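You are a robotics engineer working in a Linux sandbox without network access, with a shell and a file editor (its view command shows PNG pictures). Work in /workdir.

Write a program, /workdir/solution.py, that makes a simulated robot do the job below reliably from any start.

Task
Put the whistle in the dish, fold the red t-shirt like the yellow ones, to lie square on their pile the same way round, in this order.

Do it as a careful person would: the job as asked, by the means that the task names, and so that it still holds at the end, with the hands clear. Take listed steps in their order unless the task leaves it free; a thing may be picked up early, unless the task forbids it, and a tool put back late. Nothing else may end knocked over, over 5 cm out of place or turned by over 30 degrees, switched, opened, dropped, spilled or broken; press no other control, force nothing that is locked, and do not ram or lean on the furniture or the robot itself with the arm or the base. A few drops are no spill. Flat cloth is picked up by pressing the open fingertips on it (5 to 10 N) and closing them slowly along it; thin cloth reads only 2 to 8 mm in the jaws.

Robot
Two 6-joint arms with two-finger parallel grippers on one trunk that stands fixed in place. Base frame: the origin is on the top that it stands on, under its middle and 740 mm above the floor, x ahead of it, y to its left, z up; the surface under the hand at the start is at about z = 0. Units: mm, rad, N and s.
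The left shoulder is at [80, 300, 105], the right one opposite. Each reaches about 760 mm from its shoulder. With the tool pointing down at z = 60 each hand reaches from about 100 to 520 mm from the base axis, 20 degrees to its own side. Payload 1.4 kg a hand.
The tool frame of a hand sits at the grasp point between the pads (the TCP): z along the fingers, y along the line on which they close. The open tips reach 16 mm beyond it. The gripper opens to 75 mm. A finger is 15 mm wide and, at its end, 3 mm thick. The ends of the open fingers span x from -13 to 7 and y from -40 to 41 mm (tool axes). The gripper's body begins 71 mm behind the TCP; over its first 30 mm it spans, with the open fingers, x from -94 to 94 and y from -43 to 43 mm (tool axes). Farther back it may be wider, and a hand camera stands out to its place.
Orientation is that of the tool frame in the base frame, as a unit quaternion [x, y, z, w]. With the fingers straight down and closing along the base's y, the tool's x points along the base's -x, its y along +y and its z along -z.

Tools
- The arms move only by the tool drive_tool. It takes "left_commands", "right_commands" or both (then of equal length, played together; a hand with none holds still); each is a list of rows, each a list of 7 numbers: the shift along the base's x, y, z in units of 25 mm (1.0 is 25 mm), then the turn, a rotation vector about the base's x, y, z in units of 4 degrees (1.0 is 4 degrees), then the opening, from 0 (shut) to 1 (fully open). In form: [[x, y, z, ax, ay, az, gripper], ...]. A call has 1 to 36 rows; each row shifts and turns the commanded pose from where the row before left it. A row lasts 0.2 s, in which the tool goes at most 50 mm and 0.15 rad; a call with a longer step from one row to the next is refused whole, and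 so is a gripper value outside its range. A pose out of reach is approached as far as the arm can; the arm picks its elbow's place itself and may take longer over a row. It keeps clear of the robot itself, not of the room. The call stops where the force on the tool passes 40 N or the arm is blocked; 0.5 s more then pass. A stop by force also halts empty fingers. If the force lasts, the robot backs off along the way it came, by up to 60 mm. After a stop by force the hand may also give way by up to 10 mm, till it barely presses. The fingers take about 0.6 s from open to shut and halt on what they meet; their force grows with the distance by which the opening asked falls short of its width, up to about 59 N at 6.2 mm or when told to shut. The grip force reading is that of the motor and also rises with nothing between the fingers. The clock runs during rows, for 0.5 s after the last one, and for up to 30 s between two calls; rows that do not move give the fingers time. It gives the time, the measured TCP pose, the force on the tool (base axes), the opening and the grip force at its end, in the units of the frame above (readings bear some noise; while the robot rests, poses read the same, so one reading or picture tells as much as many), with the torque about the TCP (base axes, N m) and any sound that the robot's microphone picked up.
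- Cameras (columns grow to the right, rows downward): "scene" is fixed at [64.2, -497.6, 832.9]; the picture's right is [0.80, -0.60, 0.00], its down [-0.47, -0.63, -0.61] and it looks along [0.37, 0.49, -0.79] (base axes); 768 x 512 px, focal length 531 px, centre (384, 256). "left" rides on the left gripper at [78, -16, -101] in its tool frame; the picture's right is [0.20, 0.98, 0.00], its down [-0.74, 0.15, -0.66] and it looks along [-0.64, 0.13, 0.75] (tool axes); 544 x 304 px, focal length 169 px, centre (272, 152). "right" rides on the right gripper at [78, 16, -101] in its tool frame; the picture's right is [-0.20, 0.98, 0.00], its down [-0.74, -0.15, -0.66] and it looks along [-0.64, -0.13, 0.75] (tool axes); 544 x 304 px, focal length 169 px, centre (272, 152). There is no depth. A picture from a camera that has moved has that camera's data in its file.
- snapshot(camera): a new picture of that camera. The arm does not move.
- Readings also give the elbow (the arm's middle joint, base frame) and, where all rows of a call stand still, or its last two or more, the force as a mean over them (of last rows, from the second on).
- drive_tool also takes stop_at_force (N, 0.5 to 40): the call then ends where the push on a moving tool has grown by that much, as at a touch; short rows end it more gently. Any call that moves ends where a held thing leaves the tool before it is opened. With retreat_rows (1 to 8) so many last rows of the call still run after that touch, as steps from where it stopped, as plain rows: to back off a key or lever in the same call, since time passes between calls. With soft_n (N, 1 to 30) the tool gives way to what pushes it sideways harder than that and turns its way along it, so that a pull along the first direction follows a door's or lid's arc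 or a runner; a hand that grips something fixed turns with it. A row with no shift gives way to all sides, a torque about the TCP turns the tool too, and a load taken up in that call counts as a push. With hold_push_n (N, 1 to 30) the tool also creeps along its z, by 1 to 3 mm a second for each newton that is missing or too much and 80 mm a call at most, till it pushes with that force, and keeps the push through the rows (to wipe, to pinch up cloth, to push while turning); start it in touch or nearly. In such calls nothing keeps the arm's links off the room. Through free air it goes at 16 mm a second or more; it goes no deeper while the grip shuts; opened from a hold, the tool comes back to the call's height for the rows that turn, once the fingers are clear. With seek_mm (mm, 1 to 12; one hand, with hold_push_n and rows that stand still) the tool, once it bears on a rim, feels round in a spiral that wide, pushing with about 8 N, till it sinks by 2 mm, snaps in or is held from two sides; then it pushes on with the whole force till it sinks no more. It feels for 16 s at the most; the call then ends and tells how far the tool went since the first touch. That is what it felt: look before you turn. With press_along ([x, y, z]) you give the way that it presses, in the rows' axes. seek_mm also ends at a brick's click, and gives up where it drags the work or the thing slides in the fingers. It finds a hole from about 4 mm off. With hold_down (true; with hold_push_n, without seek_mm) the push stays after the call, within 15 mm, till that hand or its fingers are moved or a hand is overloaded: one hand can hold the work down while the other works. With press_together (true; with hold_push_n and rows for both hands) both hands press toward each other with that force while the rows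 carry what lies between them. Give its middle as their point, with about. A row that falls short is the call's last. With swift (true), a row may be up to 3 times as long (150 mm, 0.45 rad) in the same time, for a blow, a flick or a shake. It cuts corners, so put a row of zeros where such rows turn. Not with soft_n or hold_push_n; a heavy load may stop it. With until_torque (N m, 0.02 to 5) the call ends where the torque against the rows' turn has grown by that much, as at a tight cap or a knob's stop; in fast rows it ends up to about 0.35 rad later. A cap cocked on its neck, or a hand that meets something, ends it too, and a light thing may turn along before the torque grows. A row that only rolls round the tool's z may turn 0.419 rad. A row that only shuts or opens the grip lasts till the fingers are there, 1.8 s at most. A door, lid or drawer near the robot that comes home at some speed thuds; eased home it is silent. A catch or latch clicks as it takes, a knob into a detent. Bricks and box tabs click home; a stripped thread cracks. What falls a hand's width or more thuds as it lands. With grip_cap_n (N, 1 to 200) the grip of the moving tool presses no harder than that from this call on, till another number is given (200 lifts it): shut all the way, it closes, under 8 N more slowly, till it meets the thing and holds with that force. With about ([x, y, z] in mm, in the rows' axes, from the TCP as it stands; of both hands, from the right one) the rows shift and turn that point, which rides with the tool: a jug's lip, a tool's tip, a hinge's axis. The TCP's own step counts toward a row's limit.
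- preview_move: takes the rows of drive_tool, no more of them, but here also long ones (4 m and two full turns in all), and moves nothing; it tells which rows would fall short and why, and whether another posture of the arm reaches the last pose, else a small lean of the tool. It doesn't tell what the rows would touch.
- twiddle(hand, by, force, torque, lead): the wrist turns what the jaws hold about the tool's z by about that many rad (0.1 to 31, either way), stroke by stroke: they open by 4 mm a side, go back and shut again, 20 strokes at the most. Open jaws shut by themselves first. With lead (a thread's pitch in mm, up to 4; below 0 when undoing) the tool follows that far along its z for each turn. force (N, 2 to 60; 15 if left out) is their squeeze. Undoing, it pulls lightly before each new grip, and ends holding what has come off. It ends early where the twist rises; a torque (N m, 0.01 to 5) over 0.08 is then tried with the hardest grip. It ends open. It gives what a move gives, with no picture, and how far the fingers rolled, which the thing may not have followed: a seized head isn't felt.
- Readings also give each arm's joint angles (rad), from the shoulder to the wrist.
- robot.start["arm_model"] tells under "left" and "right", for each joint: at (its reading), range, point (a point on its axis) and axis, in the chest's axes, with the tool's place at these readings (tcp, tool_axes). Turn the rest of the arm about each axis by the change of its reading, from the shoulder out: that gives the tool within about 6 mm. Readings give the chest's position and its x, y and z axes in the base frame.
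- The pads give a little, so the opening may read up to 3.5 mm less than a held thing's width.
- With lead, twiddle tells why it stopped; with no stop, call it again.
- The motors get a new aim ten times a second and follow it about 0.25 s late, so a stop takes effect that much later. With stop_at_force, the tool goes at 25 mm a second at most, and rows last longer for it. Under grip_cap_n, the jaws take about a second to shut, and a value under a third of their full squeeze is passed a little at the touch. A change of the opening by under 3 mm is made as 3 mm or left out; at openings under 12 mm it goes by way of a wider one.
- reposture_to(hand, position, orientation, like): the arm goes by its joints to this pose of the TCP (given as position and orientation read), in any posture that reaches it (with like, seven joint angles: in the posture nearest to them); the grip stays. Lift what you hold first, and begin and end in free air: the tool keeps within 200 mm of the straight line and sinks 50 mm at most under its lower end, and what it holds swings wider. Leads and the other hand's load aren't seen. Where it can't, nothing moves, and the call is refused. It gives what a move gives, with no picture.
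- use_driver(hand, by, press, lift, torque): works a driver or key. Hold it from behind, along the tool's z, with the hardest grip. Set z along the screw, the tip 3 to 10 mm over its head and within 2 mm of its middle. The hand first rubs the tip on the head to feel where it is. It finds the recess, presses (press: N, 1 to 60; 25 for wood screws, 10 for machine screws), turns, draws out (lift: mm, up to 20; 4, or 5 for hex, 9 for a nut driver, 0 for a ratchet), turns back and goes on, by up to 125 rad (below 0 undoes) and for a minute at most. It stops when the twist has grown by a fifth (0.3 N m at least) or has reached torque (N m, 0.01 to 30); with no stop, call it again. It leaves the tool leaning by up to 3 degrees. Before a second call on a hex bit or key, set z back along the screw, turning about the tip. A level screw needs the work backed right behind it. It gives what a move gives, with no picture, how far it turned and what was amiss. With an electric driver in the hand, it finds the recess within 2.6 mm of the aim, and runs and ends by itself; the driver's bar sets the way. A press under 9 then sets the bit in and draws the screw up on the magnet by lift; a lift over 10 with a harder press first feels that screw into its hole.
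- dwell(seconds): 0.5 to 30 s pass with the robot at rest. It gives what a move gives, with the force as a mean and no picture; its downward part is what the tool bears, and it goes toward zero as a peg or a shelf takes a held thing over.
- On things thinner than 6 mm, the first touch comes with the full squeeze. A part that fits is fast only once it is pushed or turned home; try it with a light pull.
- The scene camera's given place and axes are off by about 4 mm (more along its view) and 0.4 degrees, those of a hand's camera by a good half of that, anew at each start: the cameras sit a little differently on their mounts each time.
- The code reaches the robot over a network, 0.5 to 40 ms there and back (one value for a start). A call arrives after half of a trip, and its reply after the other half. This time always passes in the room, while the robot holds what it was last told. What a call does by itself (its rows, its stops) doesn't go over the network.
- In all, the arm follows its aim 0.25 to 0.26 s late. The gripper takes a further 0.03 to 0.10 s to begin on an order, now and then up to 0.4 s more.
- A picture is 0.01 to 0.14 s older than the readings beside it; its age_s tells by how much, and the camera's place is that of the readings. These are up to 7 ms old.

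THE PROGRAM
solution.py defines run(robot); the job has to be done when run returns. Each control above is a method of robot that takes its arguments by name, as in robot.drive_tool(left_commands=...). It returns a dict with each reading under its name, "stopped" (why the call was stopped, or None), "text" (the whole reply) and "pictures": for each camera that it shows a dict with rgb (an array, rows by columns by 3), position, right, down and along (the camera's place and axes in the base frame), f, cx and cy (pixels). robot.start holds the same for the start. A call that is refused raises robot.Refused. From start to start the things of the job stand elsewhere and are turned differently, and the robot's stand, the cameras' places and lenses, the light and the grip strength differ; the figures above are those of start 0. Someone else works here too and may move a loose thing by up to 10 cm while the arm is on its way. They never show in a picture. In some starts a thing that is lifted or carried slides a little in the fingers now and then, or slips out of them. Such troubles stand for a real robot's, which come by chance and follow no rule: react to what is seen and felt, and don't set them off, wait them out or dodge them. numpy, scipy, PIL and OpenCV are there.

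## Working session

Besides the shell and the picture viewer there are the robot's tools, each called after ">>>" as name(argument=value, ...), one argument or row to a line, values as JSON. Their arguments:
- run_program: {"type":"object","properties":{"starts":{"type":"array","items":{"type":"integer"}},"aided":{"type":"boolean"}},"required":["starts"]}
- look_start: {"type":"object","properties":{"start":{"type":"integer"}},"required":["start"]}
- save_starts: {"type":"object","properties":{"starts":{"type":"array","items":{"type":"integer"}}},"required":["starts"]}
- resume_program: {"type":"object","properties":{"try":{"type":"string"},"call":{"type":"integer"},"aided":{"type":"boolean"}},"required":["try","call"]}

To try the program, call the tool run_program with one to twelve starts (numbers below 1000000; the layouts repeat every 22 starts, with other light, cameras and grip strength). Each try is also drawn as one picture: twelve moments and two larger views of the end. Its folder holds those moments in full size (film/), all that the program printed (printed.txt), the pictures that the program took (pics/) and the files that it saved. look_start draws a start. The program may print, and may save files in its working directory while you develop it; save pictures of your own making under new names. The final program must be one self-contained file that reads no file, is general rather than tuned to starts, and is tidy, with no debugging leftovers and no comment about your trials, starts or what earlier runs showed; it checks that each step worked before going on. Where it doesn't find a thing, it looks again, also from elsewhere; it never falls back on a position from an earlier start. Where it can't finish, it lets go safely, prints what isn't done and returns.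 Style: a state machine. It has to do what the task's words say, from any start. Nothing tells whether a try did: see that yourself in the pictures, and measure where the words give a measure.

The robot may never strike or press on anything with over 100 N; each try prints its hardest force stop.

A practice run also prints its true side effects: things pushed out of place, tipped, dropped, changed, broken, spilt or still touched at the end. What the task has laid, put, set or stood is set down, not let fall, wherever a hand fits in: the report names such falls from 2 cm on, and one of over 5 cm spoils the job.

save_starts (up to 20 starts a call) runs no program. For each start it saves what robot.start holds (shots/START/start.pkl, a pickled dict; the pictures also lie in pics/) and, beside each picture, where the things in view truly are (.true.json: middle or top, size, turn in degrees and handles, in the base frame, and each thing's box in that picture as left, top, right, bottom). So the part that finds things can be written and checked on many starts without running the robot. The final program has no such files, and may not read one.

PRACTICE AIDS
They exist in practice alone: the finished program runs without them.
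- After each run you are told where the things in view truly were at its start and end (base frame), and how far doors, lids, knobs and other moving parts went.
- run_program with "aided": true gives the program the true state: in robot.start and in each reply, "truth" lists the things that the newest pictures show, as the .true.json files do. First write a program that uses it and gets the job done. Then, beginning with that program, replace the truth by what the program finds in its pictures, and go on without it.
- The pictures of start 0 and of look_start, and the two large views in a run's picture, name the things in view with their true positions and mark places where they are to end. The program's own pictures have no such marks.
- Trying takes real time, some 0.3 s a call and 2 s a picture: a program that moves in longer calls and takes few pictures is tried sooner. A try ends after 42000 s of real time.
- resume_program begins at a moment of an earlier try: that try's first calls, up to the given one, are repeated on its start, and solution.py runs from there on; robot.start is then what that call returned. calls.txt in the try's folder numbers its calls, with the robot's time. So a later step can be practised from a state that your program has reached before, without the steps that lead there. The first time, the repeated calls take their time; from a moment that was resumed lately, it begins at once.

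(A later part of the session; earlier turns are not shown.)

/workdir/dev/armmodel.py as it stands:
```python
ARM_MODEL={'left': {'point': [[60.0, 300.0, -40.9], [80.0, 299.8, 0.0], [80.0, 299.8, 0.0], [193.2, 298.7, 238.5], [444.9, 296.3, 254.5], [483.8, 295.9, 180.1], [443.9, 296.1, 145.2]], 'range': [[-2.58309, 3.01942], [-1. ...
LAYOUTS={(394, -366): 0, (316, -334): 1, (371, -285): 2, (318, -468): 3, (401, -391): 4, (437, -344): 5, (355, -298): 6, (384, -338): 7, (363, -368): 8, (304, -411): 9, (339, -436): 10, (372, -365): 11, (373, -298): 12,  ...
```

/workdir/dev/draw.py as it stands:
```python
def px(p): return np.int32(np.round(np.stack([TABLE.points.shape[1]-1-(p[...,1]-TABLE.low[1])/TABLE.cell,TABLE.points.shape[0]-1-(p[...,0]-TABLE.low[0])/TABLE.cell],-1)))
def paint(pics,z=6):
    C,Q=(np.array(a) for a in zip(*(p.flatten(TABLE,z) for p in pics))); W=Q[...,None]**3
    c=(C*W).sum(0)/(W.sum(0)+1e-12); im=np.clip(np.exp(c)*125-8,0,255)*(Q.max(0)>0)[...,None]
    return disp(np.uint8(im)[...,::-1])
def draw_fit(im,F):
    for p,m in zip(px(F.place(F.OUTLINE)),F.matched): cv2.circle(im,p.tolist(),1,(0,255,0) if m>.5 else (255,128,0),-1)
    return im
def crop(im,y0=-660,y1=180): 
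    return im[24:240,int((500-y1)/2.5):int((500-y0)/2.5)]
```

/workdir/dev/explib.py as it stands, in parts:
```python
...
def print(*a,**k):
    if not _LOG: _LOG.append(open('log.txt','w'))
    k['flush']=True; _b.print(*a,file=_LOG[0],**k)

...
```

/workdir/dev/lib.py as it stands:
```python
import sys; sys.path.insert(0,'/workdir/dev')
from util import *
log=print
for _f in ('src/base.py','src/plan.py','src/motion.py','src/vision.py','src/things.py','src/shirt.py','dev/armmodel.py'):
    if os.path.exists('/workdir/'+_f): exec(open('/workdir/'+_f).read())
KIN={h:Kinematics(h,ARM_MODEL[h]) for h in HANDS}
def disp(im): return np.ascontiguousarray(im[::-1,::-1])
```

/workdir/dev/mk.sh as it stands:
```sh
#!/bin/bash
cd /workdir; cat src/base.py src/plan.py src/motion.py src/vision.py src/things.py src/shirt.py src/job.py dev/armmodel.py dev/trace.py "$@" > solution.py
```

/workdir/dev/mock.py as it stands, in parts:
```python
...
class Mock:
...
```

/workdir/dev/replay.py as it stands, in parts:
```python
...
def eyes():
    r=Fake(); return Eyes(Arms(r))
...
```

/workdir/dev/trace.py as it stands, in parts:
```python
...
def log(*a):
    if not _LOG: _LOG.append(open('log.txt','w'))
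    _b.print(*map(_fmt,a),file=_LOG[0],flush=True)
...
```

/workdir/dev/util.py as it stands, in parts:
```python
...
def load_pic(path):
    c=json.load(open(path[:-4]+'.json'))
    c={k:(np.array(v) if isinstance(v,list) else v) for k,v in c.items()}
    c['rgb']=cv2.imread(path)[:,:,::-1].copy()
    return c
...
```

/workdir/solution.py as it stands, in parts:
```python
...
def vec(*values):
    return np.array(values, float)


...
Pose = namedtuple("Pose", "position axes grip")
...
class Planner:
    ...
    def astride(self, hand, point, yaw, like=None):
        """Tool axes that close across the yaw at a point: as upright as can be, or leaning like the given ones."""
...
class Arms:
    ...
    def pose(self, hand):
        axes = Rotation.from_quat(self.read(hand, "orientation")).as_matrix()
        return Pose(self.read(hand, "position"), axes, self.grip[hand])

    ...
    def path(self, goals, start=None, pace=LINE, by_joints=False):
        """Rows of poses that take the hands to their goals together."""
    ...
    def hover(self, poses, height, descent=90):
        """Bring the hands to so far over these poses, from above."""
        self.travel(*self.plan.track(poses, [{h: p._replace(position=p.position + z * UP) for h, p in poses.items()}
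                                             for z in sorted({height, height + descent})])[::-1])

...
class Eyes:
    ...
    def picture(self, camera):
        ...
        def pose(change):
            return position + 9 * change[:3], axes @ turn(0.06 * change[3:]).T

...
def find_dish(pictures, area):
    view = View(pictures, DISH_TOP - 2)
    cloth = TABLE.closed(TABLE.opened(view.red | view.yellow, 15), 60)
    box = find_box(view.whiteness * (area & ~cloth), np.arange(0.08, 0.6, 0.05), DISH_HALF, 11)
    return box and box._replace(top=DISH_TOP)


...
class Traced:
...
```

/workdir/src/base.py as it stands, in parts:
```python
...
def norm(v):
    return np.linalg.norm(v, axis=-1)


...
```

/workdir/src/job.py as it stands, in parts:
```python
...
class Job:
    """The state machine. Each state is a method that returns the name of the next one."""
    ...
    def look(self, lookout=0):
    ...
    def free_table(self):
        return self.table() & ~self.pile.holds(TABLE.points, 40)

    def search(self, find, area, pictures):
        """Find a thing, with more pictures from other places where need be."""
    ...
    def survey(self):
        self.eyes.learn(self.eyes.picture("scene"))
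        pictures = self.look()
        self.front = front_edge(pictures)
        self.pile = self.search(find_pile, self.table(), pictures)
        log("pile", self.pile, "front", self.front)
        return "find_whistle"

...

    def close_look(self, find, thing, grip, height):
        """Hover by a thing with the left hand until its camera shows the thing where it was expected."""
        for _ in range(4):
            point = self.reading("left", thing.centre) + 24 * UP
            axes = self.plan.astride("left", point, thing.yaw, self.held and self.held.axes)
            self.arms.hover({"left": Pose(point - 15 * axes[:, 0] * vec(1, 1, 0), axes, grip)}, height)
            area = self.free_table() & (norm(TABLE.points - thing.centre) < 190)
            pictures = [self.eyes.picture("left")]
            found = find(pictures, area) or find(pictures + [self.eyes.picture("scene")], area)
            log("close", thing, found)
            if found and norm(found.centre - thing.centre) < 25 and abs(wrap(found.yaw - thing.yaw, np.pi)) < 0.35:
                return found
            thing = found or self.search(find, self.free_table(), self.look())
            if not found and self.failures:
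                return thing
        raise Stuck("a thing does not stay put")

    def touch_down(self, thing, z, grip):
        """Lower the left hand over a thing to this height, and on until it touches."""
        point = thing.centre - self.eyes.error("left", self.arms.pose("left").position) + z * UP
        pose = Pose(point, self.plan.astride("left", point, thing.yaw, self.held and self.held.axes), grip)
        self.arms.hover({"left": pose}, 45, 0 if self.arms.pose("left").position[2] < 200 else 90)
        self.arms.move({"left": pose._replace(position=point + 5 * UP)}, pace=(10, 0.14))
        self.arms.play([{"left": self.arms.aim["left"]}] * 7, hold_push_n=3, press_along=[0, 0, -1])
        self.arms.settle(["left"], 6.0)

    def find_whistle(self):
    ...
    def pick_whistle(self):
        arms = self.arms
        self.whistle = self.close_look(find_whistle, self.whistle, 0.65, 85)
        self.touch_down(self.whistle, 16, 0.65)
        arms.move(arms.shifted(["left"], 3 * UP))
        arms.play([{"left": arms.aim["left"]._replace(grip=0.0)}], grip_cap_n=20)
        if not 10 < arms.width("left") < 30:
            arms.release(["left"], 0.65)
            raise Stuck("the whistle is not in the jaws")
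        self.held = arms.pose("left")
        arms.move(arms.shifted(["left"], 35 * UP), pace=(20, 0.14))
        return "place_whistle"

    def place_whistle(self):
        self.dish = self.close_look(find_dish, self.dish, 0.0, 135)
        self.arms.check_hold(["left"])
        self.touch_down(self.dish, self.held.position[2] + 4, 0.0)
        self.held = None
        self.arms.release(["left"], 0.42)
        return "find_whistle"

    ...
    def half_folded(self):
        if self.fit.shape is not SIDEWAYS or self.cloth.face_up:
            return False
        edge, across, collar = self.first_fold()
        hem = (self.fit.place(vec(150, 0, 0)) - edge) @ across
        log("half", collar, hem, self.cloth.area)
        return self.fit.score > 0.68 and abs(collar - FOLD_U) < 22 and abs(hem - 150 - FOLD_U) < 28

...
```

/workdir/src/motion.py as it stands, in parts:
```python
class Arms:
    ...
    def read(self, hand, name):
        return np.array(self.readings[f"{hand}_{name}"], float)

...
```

```bash
cd /workdir; cat > dev/picno.py <<'E'
import glob
def snap_path(run,n):
    """path of the n-th snapshot of a try (as numbered in log.txt)"""
    return [f for f in sorted(glob.glob(f'/workdir/runs/{run}/pics/*.png')) if '/000_' not in f][n-1]
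E
sed -i "s|    P=lambda r,n:.*|    from picno import snap_path; P=lambda r,n:load_pic(snap_path(r,n))|" dev/mock.py; time python3 dev/mock.py; grep -v "^\[\|aim\|STATE" /tmp/mock/log.txt | cut -c1-200
```

```text
Not done: the red t-shirt does not lie neatly folded on the pile.
pile <306,215 0d 205x172> front 590
whistle <495,141 -52d 49x30> dish <512,269 -18d 103x71>
close <495,141 -52d 49x30> <488,143 -49d 54x25>
close <512,269 -18d 103x71> None
close <512,269 -18d 103x71> None
close <512,269 -18d 103x71> None
close <512,269 -18d 103x71> None
TROUBLE a thing does not stay put
close <512,269 -18d 103x71> None
whistle <506,265 0d 55x22> dish <512,269 -18d 103x71>
LOOK 1 call 68 [] hem left -0.42 area 32975 print 0 hidden 0.00 trust [1,1,1]
LOOK 2 call 80 [drag] sideways 0.31 area 82881 print 0 hidden 0.00 trust [1,1,1]
LOOK 3 call 92 [drag] sideways 0.31 area 82875 print 0 hidden 0.00 trust [1,1,1]
option ends [[202,39],[348,-343]] 0.15
lay 480 {left:[128,30,30] right:[128,-450,30]} [400,0,360]
LOOK 4 call 108 [ends] hem left 0.79 area 101394 print 7988 hidden 0.04 trust [1,0.30,0.30]
option sleeves [[400,-212],[136,-517]] 0.98
lay 480 {left:[128,-66,30] right:[128,-546,30]} [405,0,365]
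LOOK 5 call 124 [sleeves] by sleeves 0.91 area 125788 print 8838 hidden 0.00 trust [1,0.30,0.30]
option diagonal [[154,-95],[449,-462]] 0.23
lay 480 {left:[128,-67,30] right:[128,-547,30]} [365,0,325]
LOOK 6 call 138 [diagonal] hem right 0.79 area 93750 print 0 hidden 0.00 trust [1,1,0.30]
option side [[374,-225],[142,-446]] 1.13
lay 390 {left:[128,-97,30] right:[128,-487,30]} [415,0,375]
LOOK 7 call 154 [side] sideways 0.72 area 114175 print 0 hidden 0.00 trust [1,1,0.30]
option side [[342,-62],[358,-368]] 0.21
lay 375 {left:[128,-102,30] right:[128,-476,30]} [407,0,385]
LOOK 8 call 170 [side] sideways 0.74 area 121975 print 7800 hidden 0.00 trust [1,1,0.30]
option first side [[338,-71],[421,-389]] 0.12
lay 334 {left:[128,-122,30] right:[128,-456,64]} [399,0,370]
LOOK 9 call 183 [first side] sideways 0.88 area 117262 print 0 hidden 0.00 trust [1,1,1]
half 106 270 117262
option side [[372,9],[407,-341]] 0.05
lay 375 {left:[128,-102,30] right:[128,-476,30]} [407,0,385]
LOOK 10 call 197 [side] sideways 0.31 area 82881 print 0 hidden 0.00 trust [1,1,1]
LOOK 11 call 209 [drag] hem left -0.10 area 46369 print 7606 hidden 0.02 trust [1,1,1]
LOOK 12 call 221 [drag] hem left -0.10 area 46369 print 7606 hidden 0.02 trust [1,1,1]
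real	0m30.872s
user	0m32.097s
sys	0m0.501s
```

```bash
cd /workdir; sed -i 's/abs(collar - FOLD_U) < 22 and abs(hem - 150 - FOLD_U) < 28/abs(collar - FOLD_U) < 25 and abs(hem - 150 - FOLD_U) < 35/' src/job.py; dev/mk.sh; cat > /tmp/t.py <<'E'
import sys; sys.path.insert(0,'/workdir/dev'); sys.argv=['x']
from mock import *
spec=importlib.util.spec_from_file_location('sol','/workdir/solution.py'); m=importlib.util.module_from_spec(spec); spec.loader.exec_module(m)
os.chdir('/tmp/mock'); heap=load_pic('/workdir/shots/4/pics/000_scene.png')
r=Mock([heap,heap]); j=m.Job(m.Traced(r)); j.survey(); j.find_whistle(); j.pick_whistle()
ims=[]
for h in (110,135):
    point=j.dish.centre+24*m.UP; axes=j.plan.astride('left',point,j.dish.yaw,j.held.axes)
    j.arms.hover({'left':m.Pose(point-15*axes[:,0]*m.vec(1,1,0),axes,0.)},h)
    p=j.eyes.picture('left'); print(axes.round(2), j.arms.pose('left').axes.round(2),m.find_dish([p],j.free_table()))
    ims.append(np.uint8(p.rgb*(.5+.5*(p.clear>0))[...,None])[...,::-1])
cv2.imwrite('/workdir/dev/m0.png',np.hstack(ims))
E
python3 /tmp/t.py
```

```text
[[-0.94  0.32  0.13]
 [ 0.31  0.95 -0.04]
 [-0.14  0.   -0.99]] [[-0.88  0.32  0.36]
 [ 0.29  0.95 -0.12]
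 [-0.37  0.   -0.93]] None
[[-0.94  0.32  0.13]
 [ 0.31  0.95 -0.04]
 [-0.14  0.   -0.99]] [[-0.88  0.32  0.36]
 [ 0.29  0.95 -0.12]
 [-0.37  0.   -0.93]] None
```

View /workdir/dev/m0.png

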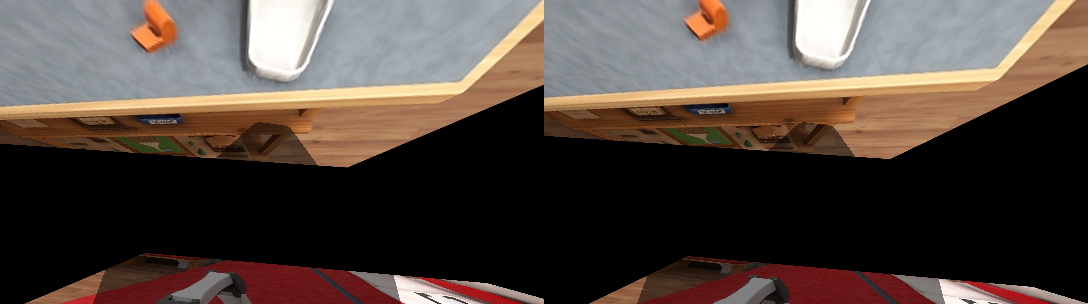

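```bash
cd /workdir; python3 - <<'E'
s=open('src/job.py').read()
s=s.replace('''            self.arms.hover({"left": Pose(point - 15 * axes[:, 0] * vec(1, 1, 0), axes, grip)}, height)
''','''            self.arms.hover({"left": Pose(point - axes @ vec(18, 0, distance), axes, grip)}, 0, 50)
''').replace("def close_look(self, find, thing, grip, height):","def close_look(self, find, thing, grip, distance):")
s=s.replace("self.close_look(find_dish, self.dish, 0.0, 135)","self.close_look(find_dish, self.dish, 0.0, 150)").replace("self.whistle, 0.65, 85)","self.whistle, 0.65, 95)")
s=s.replace('''            thing = found or self.search(find, self.free_table(), self.look())
            if not found and self.failures:
                return thing
''','''            before, thing = thing, found or self.search(find, self.free_table(), self.look())
            if not found and norm(thing.centre - before.centre) < 12:
                return thing
''')
s=s.replace('''self.arms.hover({"left": pose}, 45, 0 if self.arms.pose("left").position[2] < 200 else 90)''','''self.arms.hover({"left": pose}, 42, 50)''')
open('src/job.py','w').write(s)
E
dev/mk.sh; time python3 dev/mock.py; grep -v "^\[\|aim\|STATE\|^lay\|option" /tmp/mock/log.txt | cut -c1-200
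```

```text
Not done: the red t-shirt does not lie neatly folded on the pile.
pile <306,215 0d 205x172> front 590
whistle <495,141 -52d 49x30> dish <512,269 -18d 103x71>
close <495,141 -52d 49x30> <487,144 -49d 56x25>
close <512,269 -18d 103x71> <502,274 -17d 83x71>
whistle <506,265 0d 55x22> dish <512,269 -18d 103x71>
LOOK 1 call 36 [] hem left -0.42 area 32975 print 0 hidden 0.00 trust [1,1,1]
LOOK 2 call 48 [drag] sideways 0.31 area 82881 print 0 hidden 0.00 trust [1,1,1]
LOOK 3 call 60 [drag] sideways 0.31 area 82875 print 0 hidden 0.00 trust [1,1,1]
LOOK 4 call 76 [ends] hem left 0.79 area 101388 print 7981 hidden 0.04 trust [1,0.30,0.30]
LOOK 5 call 92 [sleeves] by sleeves 0.91 area 125788 print 8838 hidden 0.00 trust [1,0.30,0.30]
LOOK 6 call 106 [diagonal] hem right 0.79 area 93750 print 0 hidden 0.00 trust [1,1,0.30]
LOOK 7 call 122 [side] sideways 0.72 area 114175 print 0 hidden 0.00 trust [1,1,0.30]
LOOK 8 call 138 [side] sideways 0.74 area 121975 print 7800 hidden 0.00 trust [1,1,0.30]
LOOK 9 call 151 [first side] sideways 0.88 area 117262 print 0 hidden 0.00 trust [1,1,1]
half 106 270 117262
page [157,-341,0] [[480,-49,0],[404,-338,0]] {left:[232,-41,0] right:[280,-334,0]} 0.83
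LOOK 10 call 163 [second side] sideways 0.31 area 82881 print 0 hidden 0.00 trust [1,1,1]
strip <274,-147 87d 439x219> 0.86
stack [[205,29,0],[371,22,0]] 393 2.50
LOOK 11 call 188 [stack] hem left -0.10 area 46369 print 7606 hidden 0.02 trust [1,1,1]
ON PILE <273,239 -11d 241x222> <257,107 -5d 225x180>
real	0m23.962s
user	0m24.650s
sys	0m0.482s
```

>>> run_program(
  starts=[67,69,71,72,73,75,78,80,81,82,83,85],
  aided=true,
)

```text
start 67: the program ran to its end; ended at 335 s after 229 calls; force stops 0; side effects: none; picture: runs/039_start67/film.png
truly, at the start (base frame, mm): whistle middle [507.0, 156.0, 11.0], turned 118.0 degrees; dish top [514.0, 308.0, 4.0], turned 95.0 degrees; red t-shirt middle [316.0, -334.0, 28.0], its own corners (two of the hem, then the upper outer ends) [[316.0, -274.0, 36.0], [340.0, -325.0, 1.0], [311.0, -388.0, 1.0], [270.0, -237.0, 15.0]], the middle of its top edge [256.0, -339.0, 2.0], 20% lying open; folded yellow t-shirt middle [280.0, 222.0, 39.0], turned 84.0 degrees; dish middle [514.0, 308.0, 9.0], turned 95.0 degrees; folded yellow t-shirt middle [278.0, 230.0, 18.0], turned 84.0 degrees; laundry board middle [279.0, 224.0, 4.0], turned 84.0 degrees
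truly, at the end (base frame, mm): whistle middle [521.0, 312.0, 15.0], turned -83.0 degrees; dish top [514.0, 308.0, 4.0], turned 95.0 degrees; red t-shirt middle [261.0, -153.0, 8.0], its own corners (two of the hem, then the upper outer ends) [[158.0, -388.0, 9.0], [391.0, -354.0, 3.0], [407.0, -104.0, 1.0], [257.0, -56.0, 12.0]], the middle of its top edge [196.0, 25.0, 3.0], 73% lying open; folded yellow t-shirt middle [280.0, 222.0, 39.0], turned 84.0 degrees
Not done: the red t-shirt does not lie neatly folded on the pile.

start 69: the program ran to its end; ended at 299 s after 195 calls; force stops 0; side effects: none; picture: runs/039_start69/film.png
truly, at the start (base frame, mm): whistle middle [435.0, 11.0, 11.0], turned 66.0 degrees; dish top [466.0, 142.0, 4.0], turned 92.0 degrees; red t-shirt middle [318.0, -468.0, 28.0], its own corners (two of the hem, then the upper outer ends) [[312.0, -408.0, 36.0], [341.0, -457.0, 1.0], [317.0, -523.0, 1.0], [263.0, -375.0, 15.0]], the middle of its top edge [258.0, -478.0, 2.0], 20% lying open; dish middle [466.0, 142.0, 9.0], turned 92.0 degrees; folded yellow t-shirt middle [262.0, 121.0, 39.0], turned 92.0 degrees; folded yellow t-shirt middle [256.0, 123.0, 18.0], turned 91.0 degrees; laundry board middle [261.0, 123.0, 4.0], turned 92.0 degrees
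truly, at the end (base frame, mm): whistle middle [476.0, 157.0, 15.0], turned 91.0 degrees; dish top [466.0, 142.0, 4.0], turned 92.0 degrees; red t-shirt middle [225.0, -242.0, 9.0], its own corners (two of the hem, then the upper outer ends) [[151.0, -447.0, 6.0], [257.0, -303.0, 2.0], [427.0, -150.0, 6.0], [244.0, -158.0, 8.0]], the middle of its top edge [192.0, -48.0, 7.0], 59% lying open
Not done: the red t-shirt does not lie neatly folded on the pile.

start 71: the program ran to its end; ended at 253 s after 171 calls; force stops 1, the hardest at 40 N; side effects: none; picture: runs/039_start71/film.png
truly, at the start (base frame, mm): whistle middle [491.0, 132.0, 11.0], turned 98.0 degrees; dish top [517.0, 302.0, 4.0], turned 66.0 degrees; red t-shirt middle [437.0, -344.0, 28.0], its own corners (two of the hem, then the upper outer ends) [[448.0, -285.0, 36.0], [462.0, -340.0, 1.0], [420.0, -396.0, 1.0], [411.0, -239.0, 15.0]], the middle of its top edge [377.0, -337.0, 2.0], 20% lying open; folded yellow t-shirt middle [291.0, 261.0, 39.0], turned 90.0 degrees; folded yellow t-shirt middle [288.0, 264.0, 18.0], turned 89.0 degrees; laundry board middle [290.0, 262.0, 4.0], turned 90.0 degrees; dish middle [517.0, 302.0, 9.0], turned 66.0 degrees
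truly, at the end (base frame, mm): whistle middle [516.0, 306.0, 15.0], turned -119.0 degrees; dish top [517.0, 302.0, 4.0], turned 66.0 degrees; red t-shirt middle [306.0, 244.0, 79.0], its own corners (two of the hem, then the upper outer ends) [[251.0, 247.0, 51.0], [234.0, 211.0, 53.0], [322.0, 216.0, 118.0], [342.0, 255.0, 66.0]], the middle of its top edge [247.0, 305.0, 97.0], 15% lying open; folded yellow t-shirt middle [291.0, 261.0, 39.0], turned 90.0 degrees
Not done: the red t-shirt does not lie neatly folded on the pile.

start 72: the program ran to its end; ended at 229 s after 151 calls; force stops 0; side effects: none; picture: runs/039_start72/film.png
truly, at the start (base frame, mm): whistle middle [499.0, 132.0, 11.0], turned 83.0 degrees; dish top [516.0, 255.0, 4.0], turned 113.0 degrees; red t-shirt middle [355.0, -298.0, 28.0], its own corners (two of the hem, then the upper outer ends) [[345.0, -239.0, 36.0], [377.0, -286.0, 1.0], [357.0, -352.0, 1.0], [295.0, -209.0, 15.0]], the middle of its top edge [296.0, -312.0, 2.0], 20% lying open; folded yellow t-shirt middle [288.0, 255.0, 39.0], turned 92.0 degrees; folded yellow t-shirt middle [282.0, 256.0, 18.0], turned 92.0 degrees; laundry board middle [286.0, 256.0, 4.0], turned 92.0 degrees; dish middle [516.0, 255.0, 9.0], turned 113.0 degrees
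truly, at the end (base frame, mm): whistle middle [517.0, 267.0, 15.0], turned -67.0 degrees; dish top [516.0, 255.0, 4.0], turned 113.0 degrees; red t-shirt middle [316.0, 257.0, 65.0], its own corners (two of the hem, then the upper outer ends) [[195.0, 162.0, 45.0], [225.0, 335.0, 59.0], [338.0, 255.0, 66.0], [343.0, 255.0, 54.0]], the middle of its top edge [224.0, 275.0, 61.0], 30% lying open; folded yellow t-shirt middle [288.0, 255.0, 39.0], turned 92.0 degrees
Not done: the red t-shirt does not lie neatly folded on the pile.

start 73: the program ran to its end; ended at 303 s after 216 calls; force stops 0; side effects: none; picture: runs/039_start73/film.png
truly, at the start (base frame, mm): whistle middle [497.0, 100.0, 11.0], turned 84.0 degrees; dish top [506.0, 302.0, 4.0], turned 89.0 degrees; red t-shirt middle [384.0, -338.0, 28.0], its own corners (two of the hem, then the upper outer ends) [[385.0, -278.0, 36.0], [409.0, -330.0, 1.0], [377.0, -392.0, 1.0], [341.0, -240.0, 15.0]], the middle of its top edge [324.0, -342.0, 2.0], 20% lying open; folded yellow t-shirt middle [293.0, 225.0, 39.0], turned 89.0 degrees; dish middle [506.0, 302.0, 9.0], turned 89.0 degrees; folded yellow t-shirt middle [290.0, 230.0, 18.0], turned 88.0 degrees; laundry board middle [292.0, 227.0, 4.0], turned 88.0 degrees
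truly, at the end (base frame, mm): whistle middle [516.0, 296.0, 15.0], turned -95.0 degrees; dish top [507.0, 302.0, 4.0], turned 89.0 degrees; red t-shirt middle [258.0, -222.0, 6.0], its own corners (two of the hem, then the upper outer ends) [[399.0, -433.0, 2.0], [182.0, -451.0, 19.0], [276.0, -130.0, 13.0], [448.0, -113.0, 1.0]], the middle of its top edge [217.0, -29.0, 2.0], 76% lying open; folded yellow t-shirt middle [293.0, 225.0, 39.0], turned 89.0 degrees
Not done: the red t-shirt does not lie neatly folded on the pile.

start 75: the program ran to its end; ended at 336 s after 255 calls; force stops 0; side effects: none; picture: runs/039_start75/film.png
truly, at the start (base frame, mm): whistle middle [445.0, 59.0, 11.0], turned 94.0 degrees; dish top [462.0, 223.0, 4.0], turned 87.0 degrees; red t-shirt middle [304.0, -411.0, 28.0], its own corners (two of the hem, then the upper outer ends) [[321.0, -353.0, 36.0], [330.0, -409.0, 1.0], [283.0, -461.0, 1.0], [288.0, -304.0, 15.0]], the middle of its top edge [245.0, -398.0, 2.0], 20% lying open; dish middle [462.0, 223.0, 9.0], turned 87.0 degrees; folded yellow t-shirt middle [255.0, 109.0, 39.0], turned 84.0 degrees; folded yellow t-shirt middle [253.0, 117.0, 18.0], turned 83.0 degrees; laundry board middle [254.0, 111.0, 4.0], turned 83.0 degrees
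truly, at the end (base frame, mm): whistle middle [463.0, 235.0, 15.0], turned -91.0 degrees; dish top [462.0, 223.0, 4.0], turned 87.0 degrees; red t-shirt middle [360.0, -338.0, 17.0], its own corners (two of the hem, then the upper outer ends) [[333.0, -85.0, 15.0], [412.0, -238.0, 2.0], [329.0, -433.0, 1.0], [306.0, -436.0, 23.0]], the middle of its top edge [439.0, -482.0, 15.0], 35% lying open
Not done: the red t-shirt does not lie neatly folded on the pile.

start 78: the program ran to its end; ended at 82 s after 137 calls; force stops 0; side effects: none; picture: runs/039_start78/film.png
truly, at the start (base frame, mm): whistle middle [523.0, 129.0, 11.0], turned 111.0 degrees; dish top [512.0, 253.0, 4.0], turned -5.0 degrees; red t-shirt middle [373.0, -298.0, 28.0], its own corners (two of the hem, then the upper outer ends) [[383.0, -239.0, 36.0], [398.0, -294.0, 1.0], [357.0, -350.0, 1.0], [345.0, -194.0, 15.0]], the middle of its top edge [312.0, -292.0, 2.0], 20% lying open; folded yellow t-shirt middle [288.0, 210.0, 39.0], turned 96.0 degrees; folded yellow t-shirt middle [283.0, 209.0, 18.0], turned 95.0 degrees; dish middle [512.0, 253.0, 9.0], turned -5.0 degrees; laundry board middle [287.0, 212.0, 4.0], turned 96.0 degrees
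truly, at the end (base frame, mm): dish top [512.0, 253.0, 4.0], turned -5.0 degrees; red t-shirt middle [373.0, -298.0, 28.0], its own corners (two of the hem, then the upper outer ends) [[383.0, -239.0, 36.0], [398.0, -294.0, 1.0], [357.0, -350.0, 1.0], [345.0, -194.0, 15.0]], the middle of its top edge [312.0, -292.0, 2.0], 20% lying open
Not done: the whistle is not in the dish.
Not done: the red t-shirt does not lie neatly folded on the pile.

start 80: the program ran to its end; ended at 107 s after 161 calls; force stops 0; side effects: none; picture: runs/039_start80/film.png
truly, at the start (base frame, mm): whistle middle [481.0, 145.0, 11.0], turned 117.0 degrees; dish top [509.0, 265.0, 4.0], turned 18.0 degrees; red t-shirt middle [352.0, -320.0, 28.0], its own corners (two of the hem, then the upper outer ends) [[348.0, -260.0, 36.0], [375.0, -310.0, 1.0], [348.0, -374.0, 1.0], [301.0, -225.0, 15.0]], the middle of its top edge [292.0, -328.0, 2.0], 20% lying open; folded yellow t-shirt middle [292.0, 208.0, 39.0], turned 87.0 degrees; dish middle [509.0, 265.0, 9.0], turned 18.0 degrees; folded yellow t-shirt middle [289.0, 214.0, 18.0], turned 86.0 degrees; laundry board middle [291.0, 210.0, 4.0], turned 86.0 degrees
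truly, at the end (base frame, mm): whistle middle [514.0, 267.0, 15.0], turned -162.0 degrees; dish top [509.0, 265.0, 4.0], turned 18.0 degrees; red t-shirt middle [352.0, -320.0, 28.0], its own corners (two of the hem, then the upper outer ends) [[348.0, -260.0, 36.0], [375.0, -310.0, 1.0], [348.0, -374.0, 1.0], [301.0, -225.0, 15.0]], the middle of its top edge [292.0, -328.0, 2.0], 20% lying open; folded yellow t-shirt middle [292.0, 208.0, 39.0], turned 87.0 degrees; folded yellow t-shirt middle [289.0, 214.0, 18.0], turned 86.0 degrees
Not done: the whistle is not in the dish.
Not done: the red t-shirt does not lie neatly folded on the pile.

start 81: the program ran to its end; ended at 160 s after 139 calls; force stops 0; side effects: none; picture: runs/039_start81/film.png
truly, at the start (base frame, mm): whistle middle [513.0, 160.0, 11.0], turned 110.0 degrees; dish top [523.0, 291.0, 4.0], turned 91.0 degrees; red t-shirt middle [409.0, -349.0, 28.0], its own corners (two of the hem, then the upper outer ends) [[401.0, -289.0, 36.0], [432.0, -337.0, 1.0], [409.0, -404.0, 1.0], [352.0, -258.0, 15.0]], the middle of its top edge [350.0, -361.0, 2.0], 20% lying open; dish middle [523.0, 291.0, 9.0], turned 91.0 degrees; folded yellow t-shirt middle [285.0, 182.0, 39.0], turned 83.0 degrees; folded yellow t-shirt middle [283.0, 191.0, 18.0], turned 82.0 degrees; laundry board middle [284.0, 183.0, 4.0], turned 82.0 degrees
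truly, at the end (base frame, mm): whistle middle [532.0, 279.0, 15.0], turned 89.0 degrees; dish top [523.0, 291.0, 4.0], turned 91.0 degrees; red t-shirt middle [255.0, -163.0, 8.0], its own corners (two of the hem, then the upper outer ends) [[237.0, -133.0, 6.0], [139.0, -340.0, 13.0], [401.0, -313.0, 9.0], [346.0, -16.0, 23.0]], the middle of its top edge [390.0, -142.0, 2.0], 58% lying open; folded yellow t-shirt middle [285.0, 182.0, 39.0], turned 83.0 degrees; folded yellow t-shirt middle [283.0, 191.0, 18.0], turned 82.0 degrees
truly, parts that move: bedside lamp switch slides from 0 (shut) to 2 (open) mm: -0 at the start, -0 to -0 on the way, -0 at the end
Not done: the red t-shirt does not lie neatly folded on the pile.

start 82: the program ran to its end; ended at 241 s after 167 calls; force stops 0; side effects: none; picture: runs/039_start82/film.png
truly, at the start (base frame, mm): whistle middle [514.0, 116.0, 11.0], turned 83.0 degrees; dish top [521.0, 293.0, 4.0], turned 102.0 degrees; red t-shirt middle [303.0, -384.0, 28.0], its own corners (two of the hem, then the upper outer ends) [[305.0, -324.0, 36.0], [328.0, -376.0, 1.0], [295.0, -438.0, 1.0], [262.0, -285.0, 15.0]], the middle of its top edge [243.0, -386.0, 2.0], 20% lying open; folded yellow t-shirt middle [296.0, 243.0, 39.0], turned 89.0 degrees; folded yellow t-shirt middle [293.0, 247.0, 18.0], turned 88.0 degrees; laundry board middle [295.0, 244.0, 4.0], turned 88.0 degrees; dish middle [521.0, 293.0, 9.0], turned 102.0 degrees
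truly, at the end (base frame, mm): whistle middle [521.0, 287.0, 15.0], turned 101.0 degrees; dish top [521.0, 293.0, 4.0], turned 102.0 degrees; red t-shirt middle [320.0, 254.0, 61.0], its own corners (two of the hem, then the upper outer ends) [[206.0, 202.0, 53.0], [249.0, 387.0, 3.0], [332.0, 286.0, 66.0], [355.0, 129.0, 28.0]], the middle of its top edge [229.0, 238.0, 61.0], 31% lying open; folded yellow t-shirt middle [296.0, 243.0, 39.0], turned 89.0 degrees
Not done: the red t-shirt does not lie neatly folded on the pile.

start 83: the program ran to its end; ended at 293 s after 191 calls; force stops 0; side effects: none; picture: runs/039_start83/film.png
truly, at the start (base frame, mm): whistle middle [532.0, 151.0, 11.0], turned 69.0 degrees; dish top [520.0, 258.0, 4.0], turned 89.0 degrees; red t-shirt middle [416.0, -367.0, 28.0], its own corners (two of the hem, then the upper outer ends) [[412.0, -307.0, 36.0], [439.0, -357.0, 1.0], [413.0, -421.0, 1.0], [365.0, -272.0, 15.0]], the middle of its top edge [356.0, -375.0, 2.0], 20% lying open; folded yellow t-shirt middle [299.0, 209.0, 39.0], turned 82.0 degrees; folded yellow t-shirt middle [297.0, 219.0, 18.0], turned 81.0 degrees; dish middle [520.0, 258.0, 9.0], turned 89.0 degrees; laundry board middle [298.0, 211.0, 4.0], turned 82.0 degrees
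truly, at the end (base frame, mm): whistle middle [523.0, 242.0, 15.0], turned 89.0 degrees; dish top [520.0, 258.0, 4.0], turned 89.0 degrees; red t-shirt middle [325.0, 216.0, 63.0], its own corners (two of the hem, then the upper outer ends) [[225.0, 177.0, 51.0], [244.0, 299.0, 58.0], [343.0, 184.0, 74.0], [343.0, 107.0, 18.0]], the middle of its top edge [262.0, 225.0, 86.0], 29% lying open; folded yellow t-shirt middle [299.0, 209.0, 39.0], turned 82.0 degrees
Not done: the red t-shirt does not lie neatly folded on the pile.

start 85: the program ran to its end; ended at 334 s after 208 calls; force stops 0; side effects: none; picture: runs/039_start85/film.png
truly, at the start (base frame, mm): whistle middle [505.0, 189.0, 11.0], turned 104.0 degrees; dish top [514.0, 327.0, 4.0], turned 88.0 degrees; red t-shirt middle [407.0, -368.0, 28.0], its own corners (two of the hem, then the upper outer ends) [[434.0, -314.0, 36.0], [432.0, -371.0, 1.0], [376.0, -413.0, 1.0], [412.0, -260.0, 15.0]], the middle of its top edge [351.0, -344.0, 2.0], 20% lying open; folded yellow t-shirt middle [301.0, 232.0, 39.0], turned 87.0 degrees; folded yellow t-shirt middle [298.0, 238.0, 18.0], turned 86.0 degrees; laundry board middle [300.0, 233.0, 4.0], turned 87.0 degrees; dish middle [514.0, 327.0, 9.0], turned 88.0 degrees
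truly, at the end (base frame, mm): whistle middle [520.0, 330.0, 15.0], turned -92.0 degrees; dish top [514.0, 327.0, 4.0], turned 88.0 degrees; red t-shirt middle [272.0, -146.0, 9.0], its own corners (two of the hem, then the upper outer ends) [[212.0, -371.0, 5.0], [364.0, -348.0, 2.0], [367.0, -99.0, 1.0], [296.0, -70.0, 19.0]], the middle of its top edge [209.0, 41.0, 2.0], 67% lying open; folded yellow t-shirt middle [301.0, 232.0, 39.0], turned 87.0 degrees
Not done: the red t-shirt does not lie neatly folded on the pile.
```

```bash
cd /workdir; FROM=3 COLS=6 YS="-600,100" python3 dev/looks.py 039 67 69 71 72; for s in 67 69 71 72 73 75 78 80 81 82 83 85; do echo "== $s: $(grep -E 'TROUBLE' runs/039_start$s/log.txt | cut -c9-70 | uniq -c | tr -s ' ' | tr '\n' ';' | cut -c1-300)"; done
```

```text
== 67:  1 stopped in row 2 (right hand): the held thing left the tool; t;
== 69:  1 stopped in row 10 (right hand): the held thing left the tool; ;
== 71:  1 stopped in row 14 (left hand): the force on the tool passed it;
== 72: 
== 73: 
== 75: 
== 78:  11 a thing is not in sight;
== 80:  11 a thing is not in sight;
== 81:  1 a hand is empty; 11 a place is out of reach;
== 82: 
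== 83:  1 the whistle is not in the jaws;
== 85:  2 a hand is empty;
```

View /workdir/dev/m0.png

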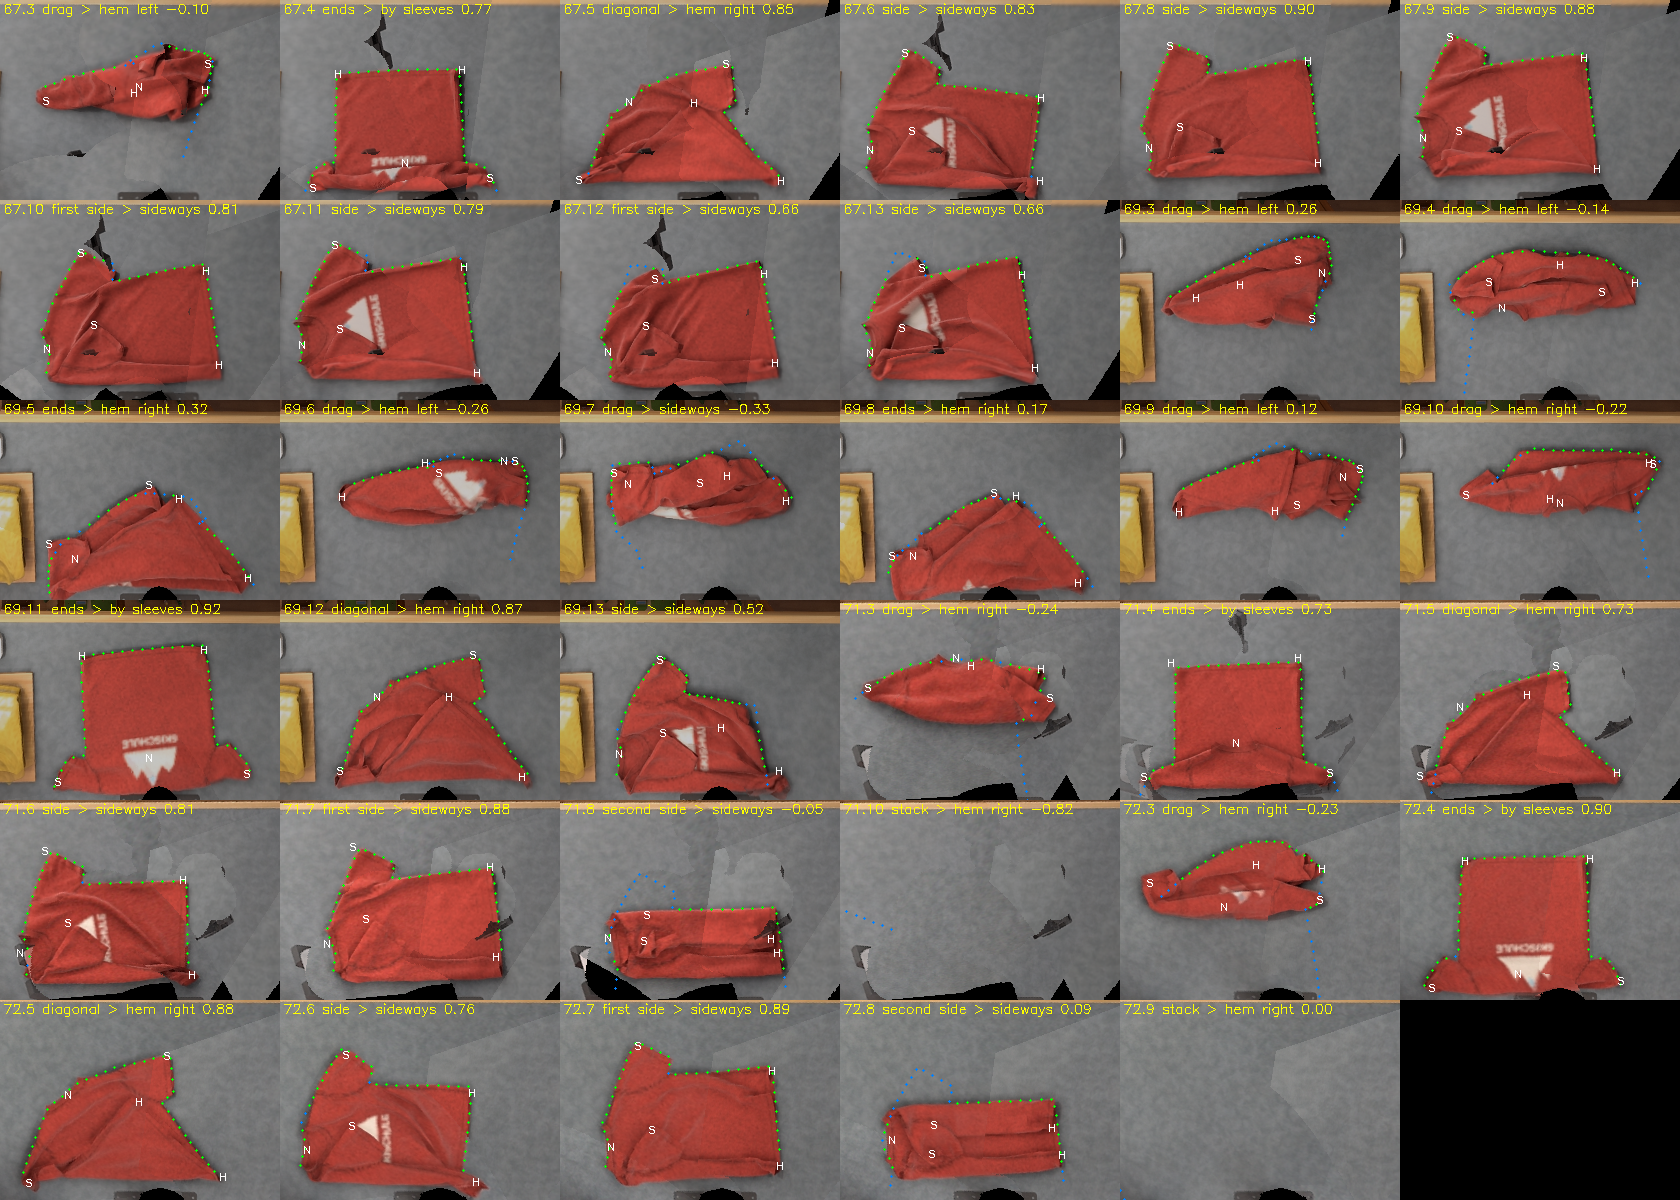

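```bash
cd /workdir; FROM=4 COLS=7 SC=0.85 YS="-600,100" python3 dev/looks.py 039 73 75 81 82 83 85; grep -E "^half|^strip|ON PILE" runs/039_start*/log.txt | cut -c15-100
```

```text
67/log.txt:half 88 288 117519
67/log.txt:half 87 288 111725
71/log.txt:half 77 275 114031
71/log.txt:strip <218,-239 -88d 438x175> 0.92
71/log.txt:strip <222,-233 -90d 442x172> 0.93
71/log.txt:ON PILE <294,224 -22d 206x131> <277,240 0d 207x177>
72/log.txt:half 102 270 118962
72/log.txt:strip <231,-232 -87d 442x189> 0.92
72/log.txt:ON PILE <308,264 -90d 220x218> <295,261 0d 217x185>
73/log.txt:half 84 280 112112
75/log.txt:half 92 287 113988
82/log.txt:half 96 268 118512
82/log.txt:strip <222,-235 -89d 445x195> 0.91
82/log.txt:ON PILE <301,252 85d 218x187> <290,246 0d 208x185>
83/log.txt:half 98 277 122375
83/log.txt:half 90 271 112325
83/log.txt:strip <218,-241 -86d 437x184> 0.92
83/log.txt:ON PILE <308,211 80d 262x216> <307,210 -8d 221x183>
85/log.txt:half 93 287 113012
```

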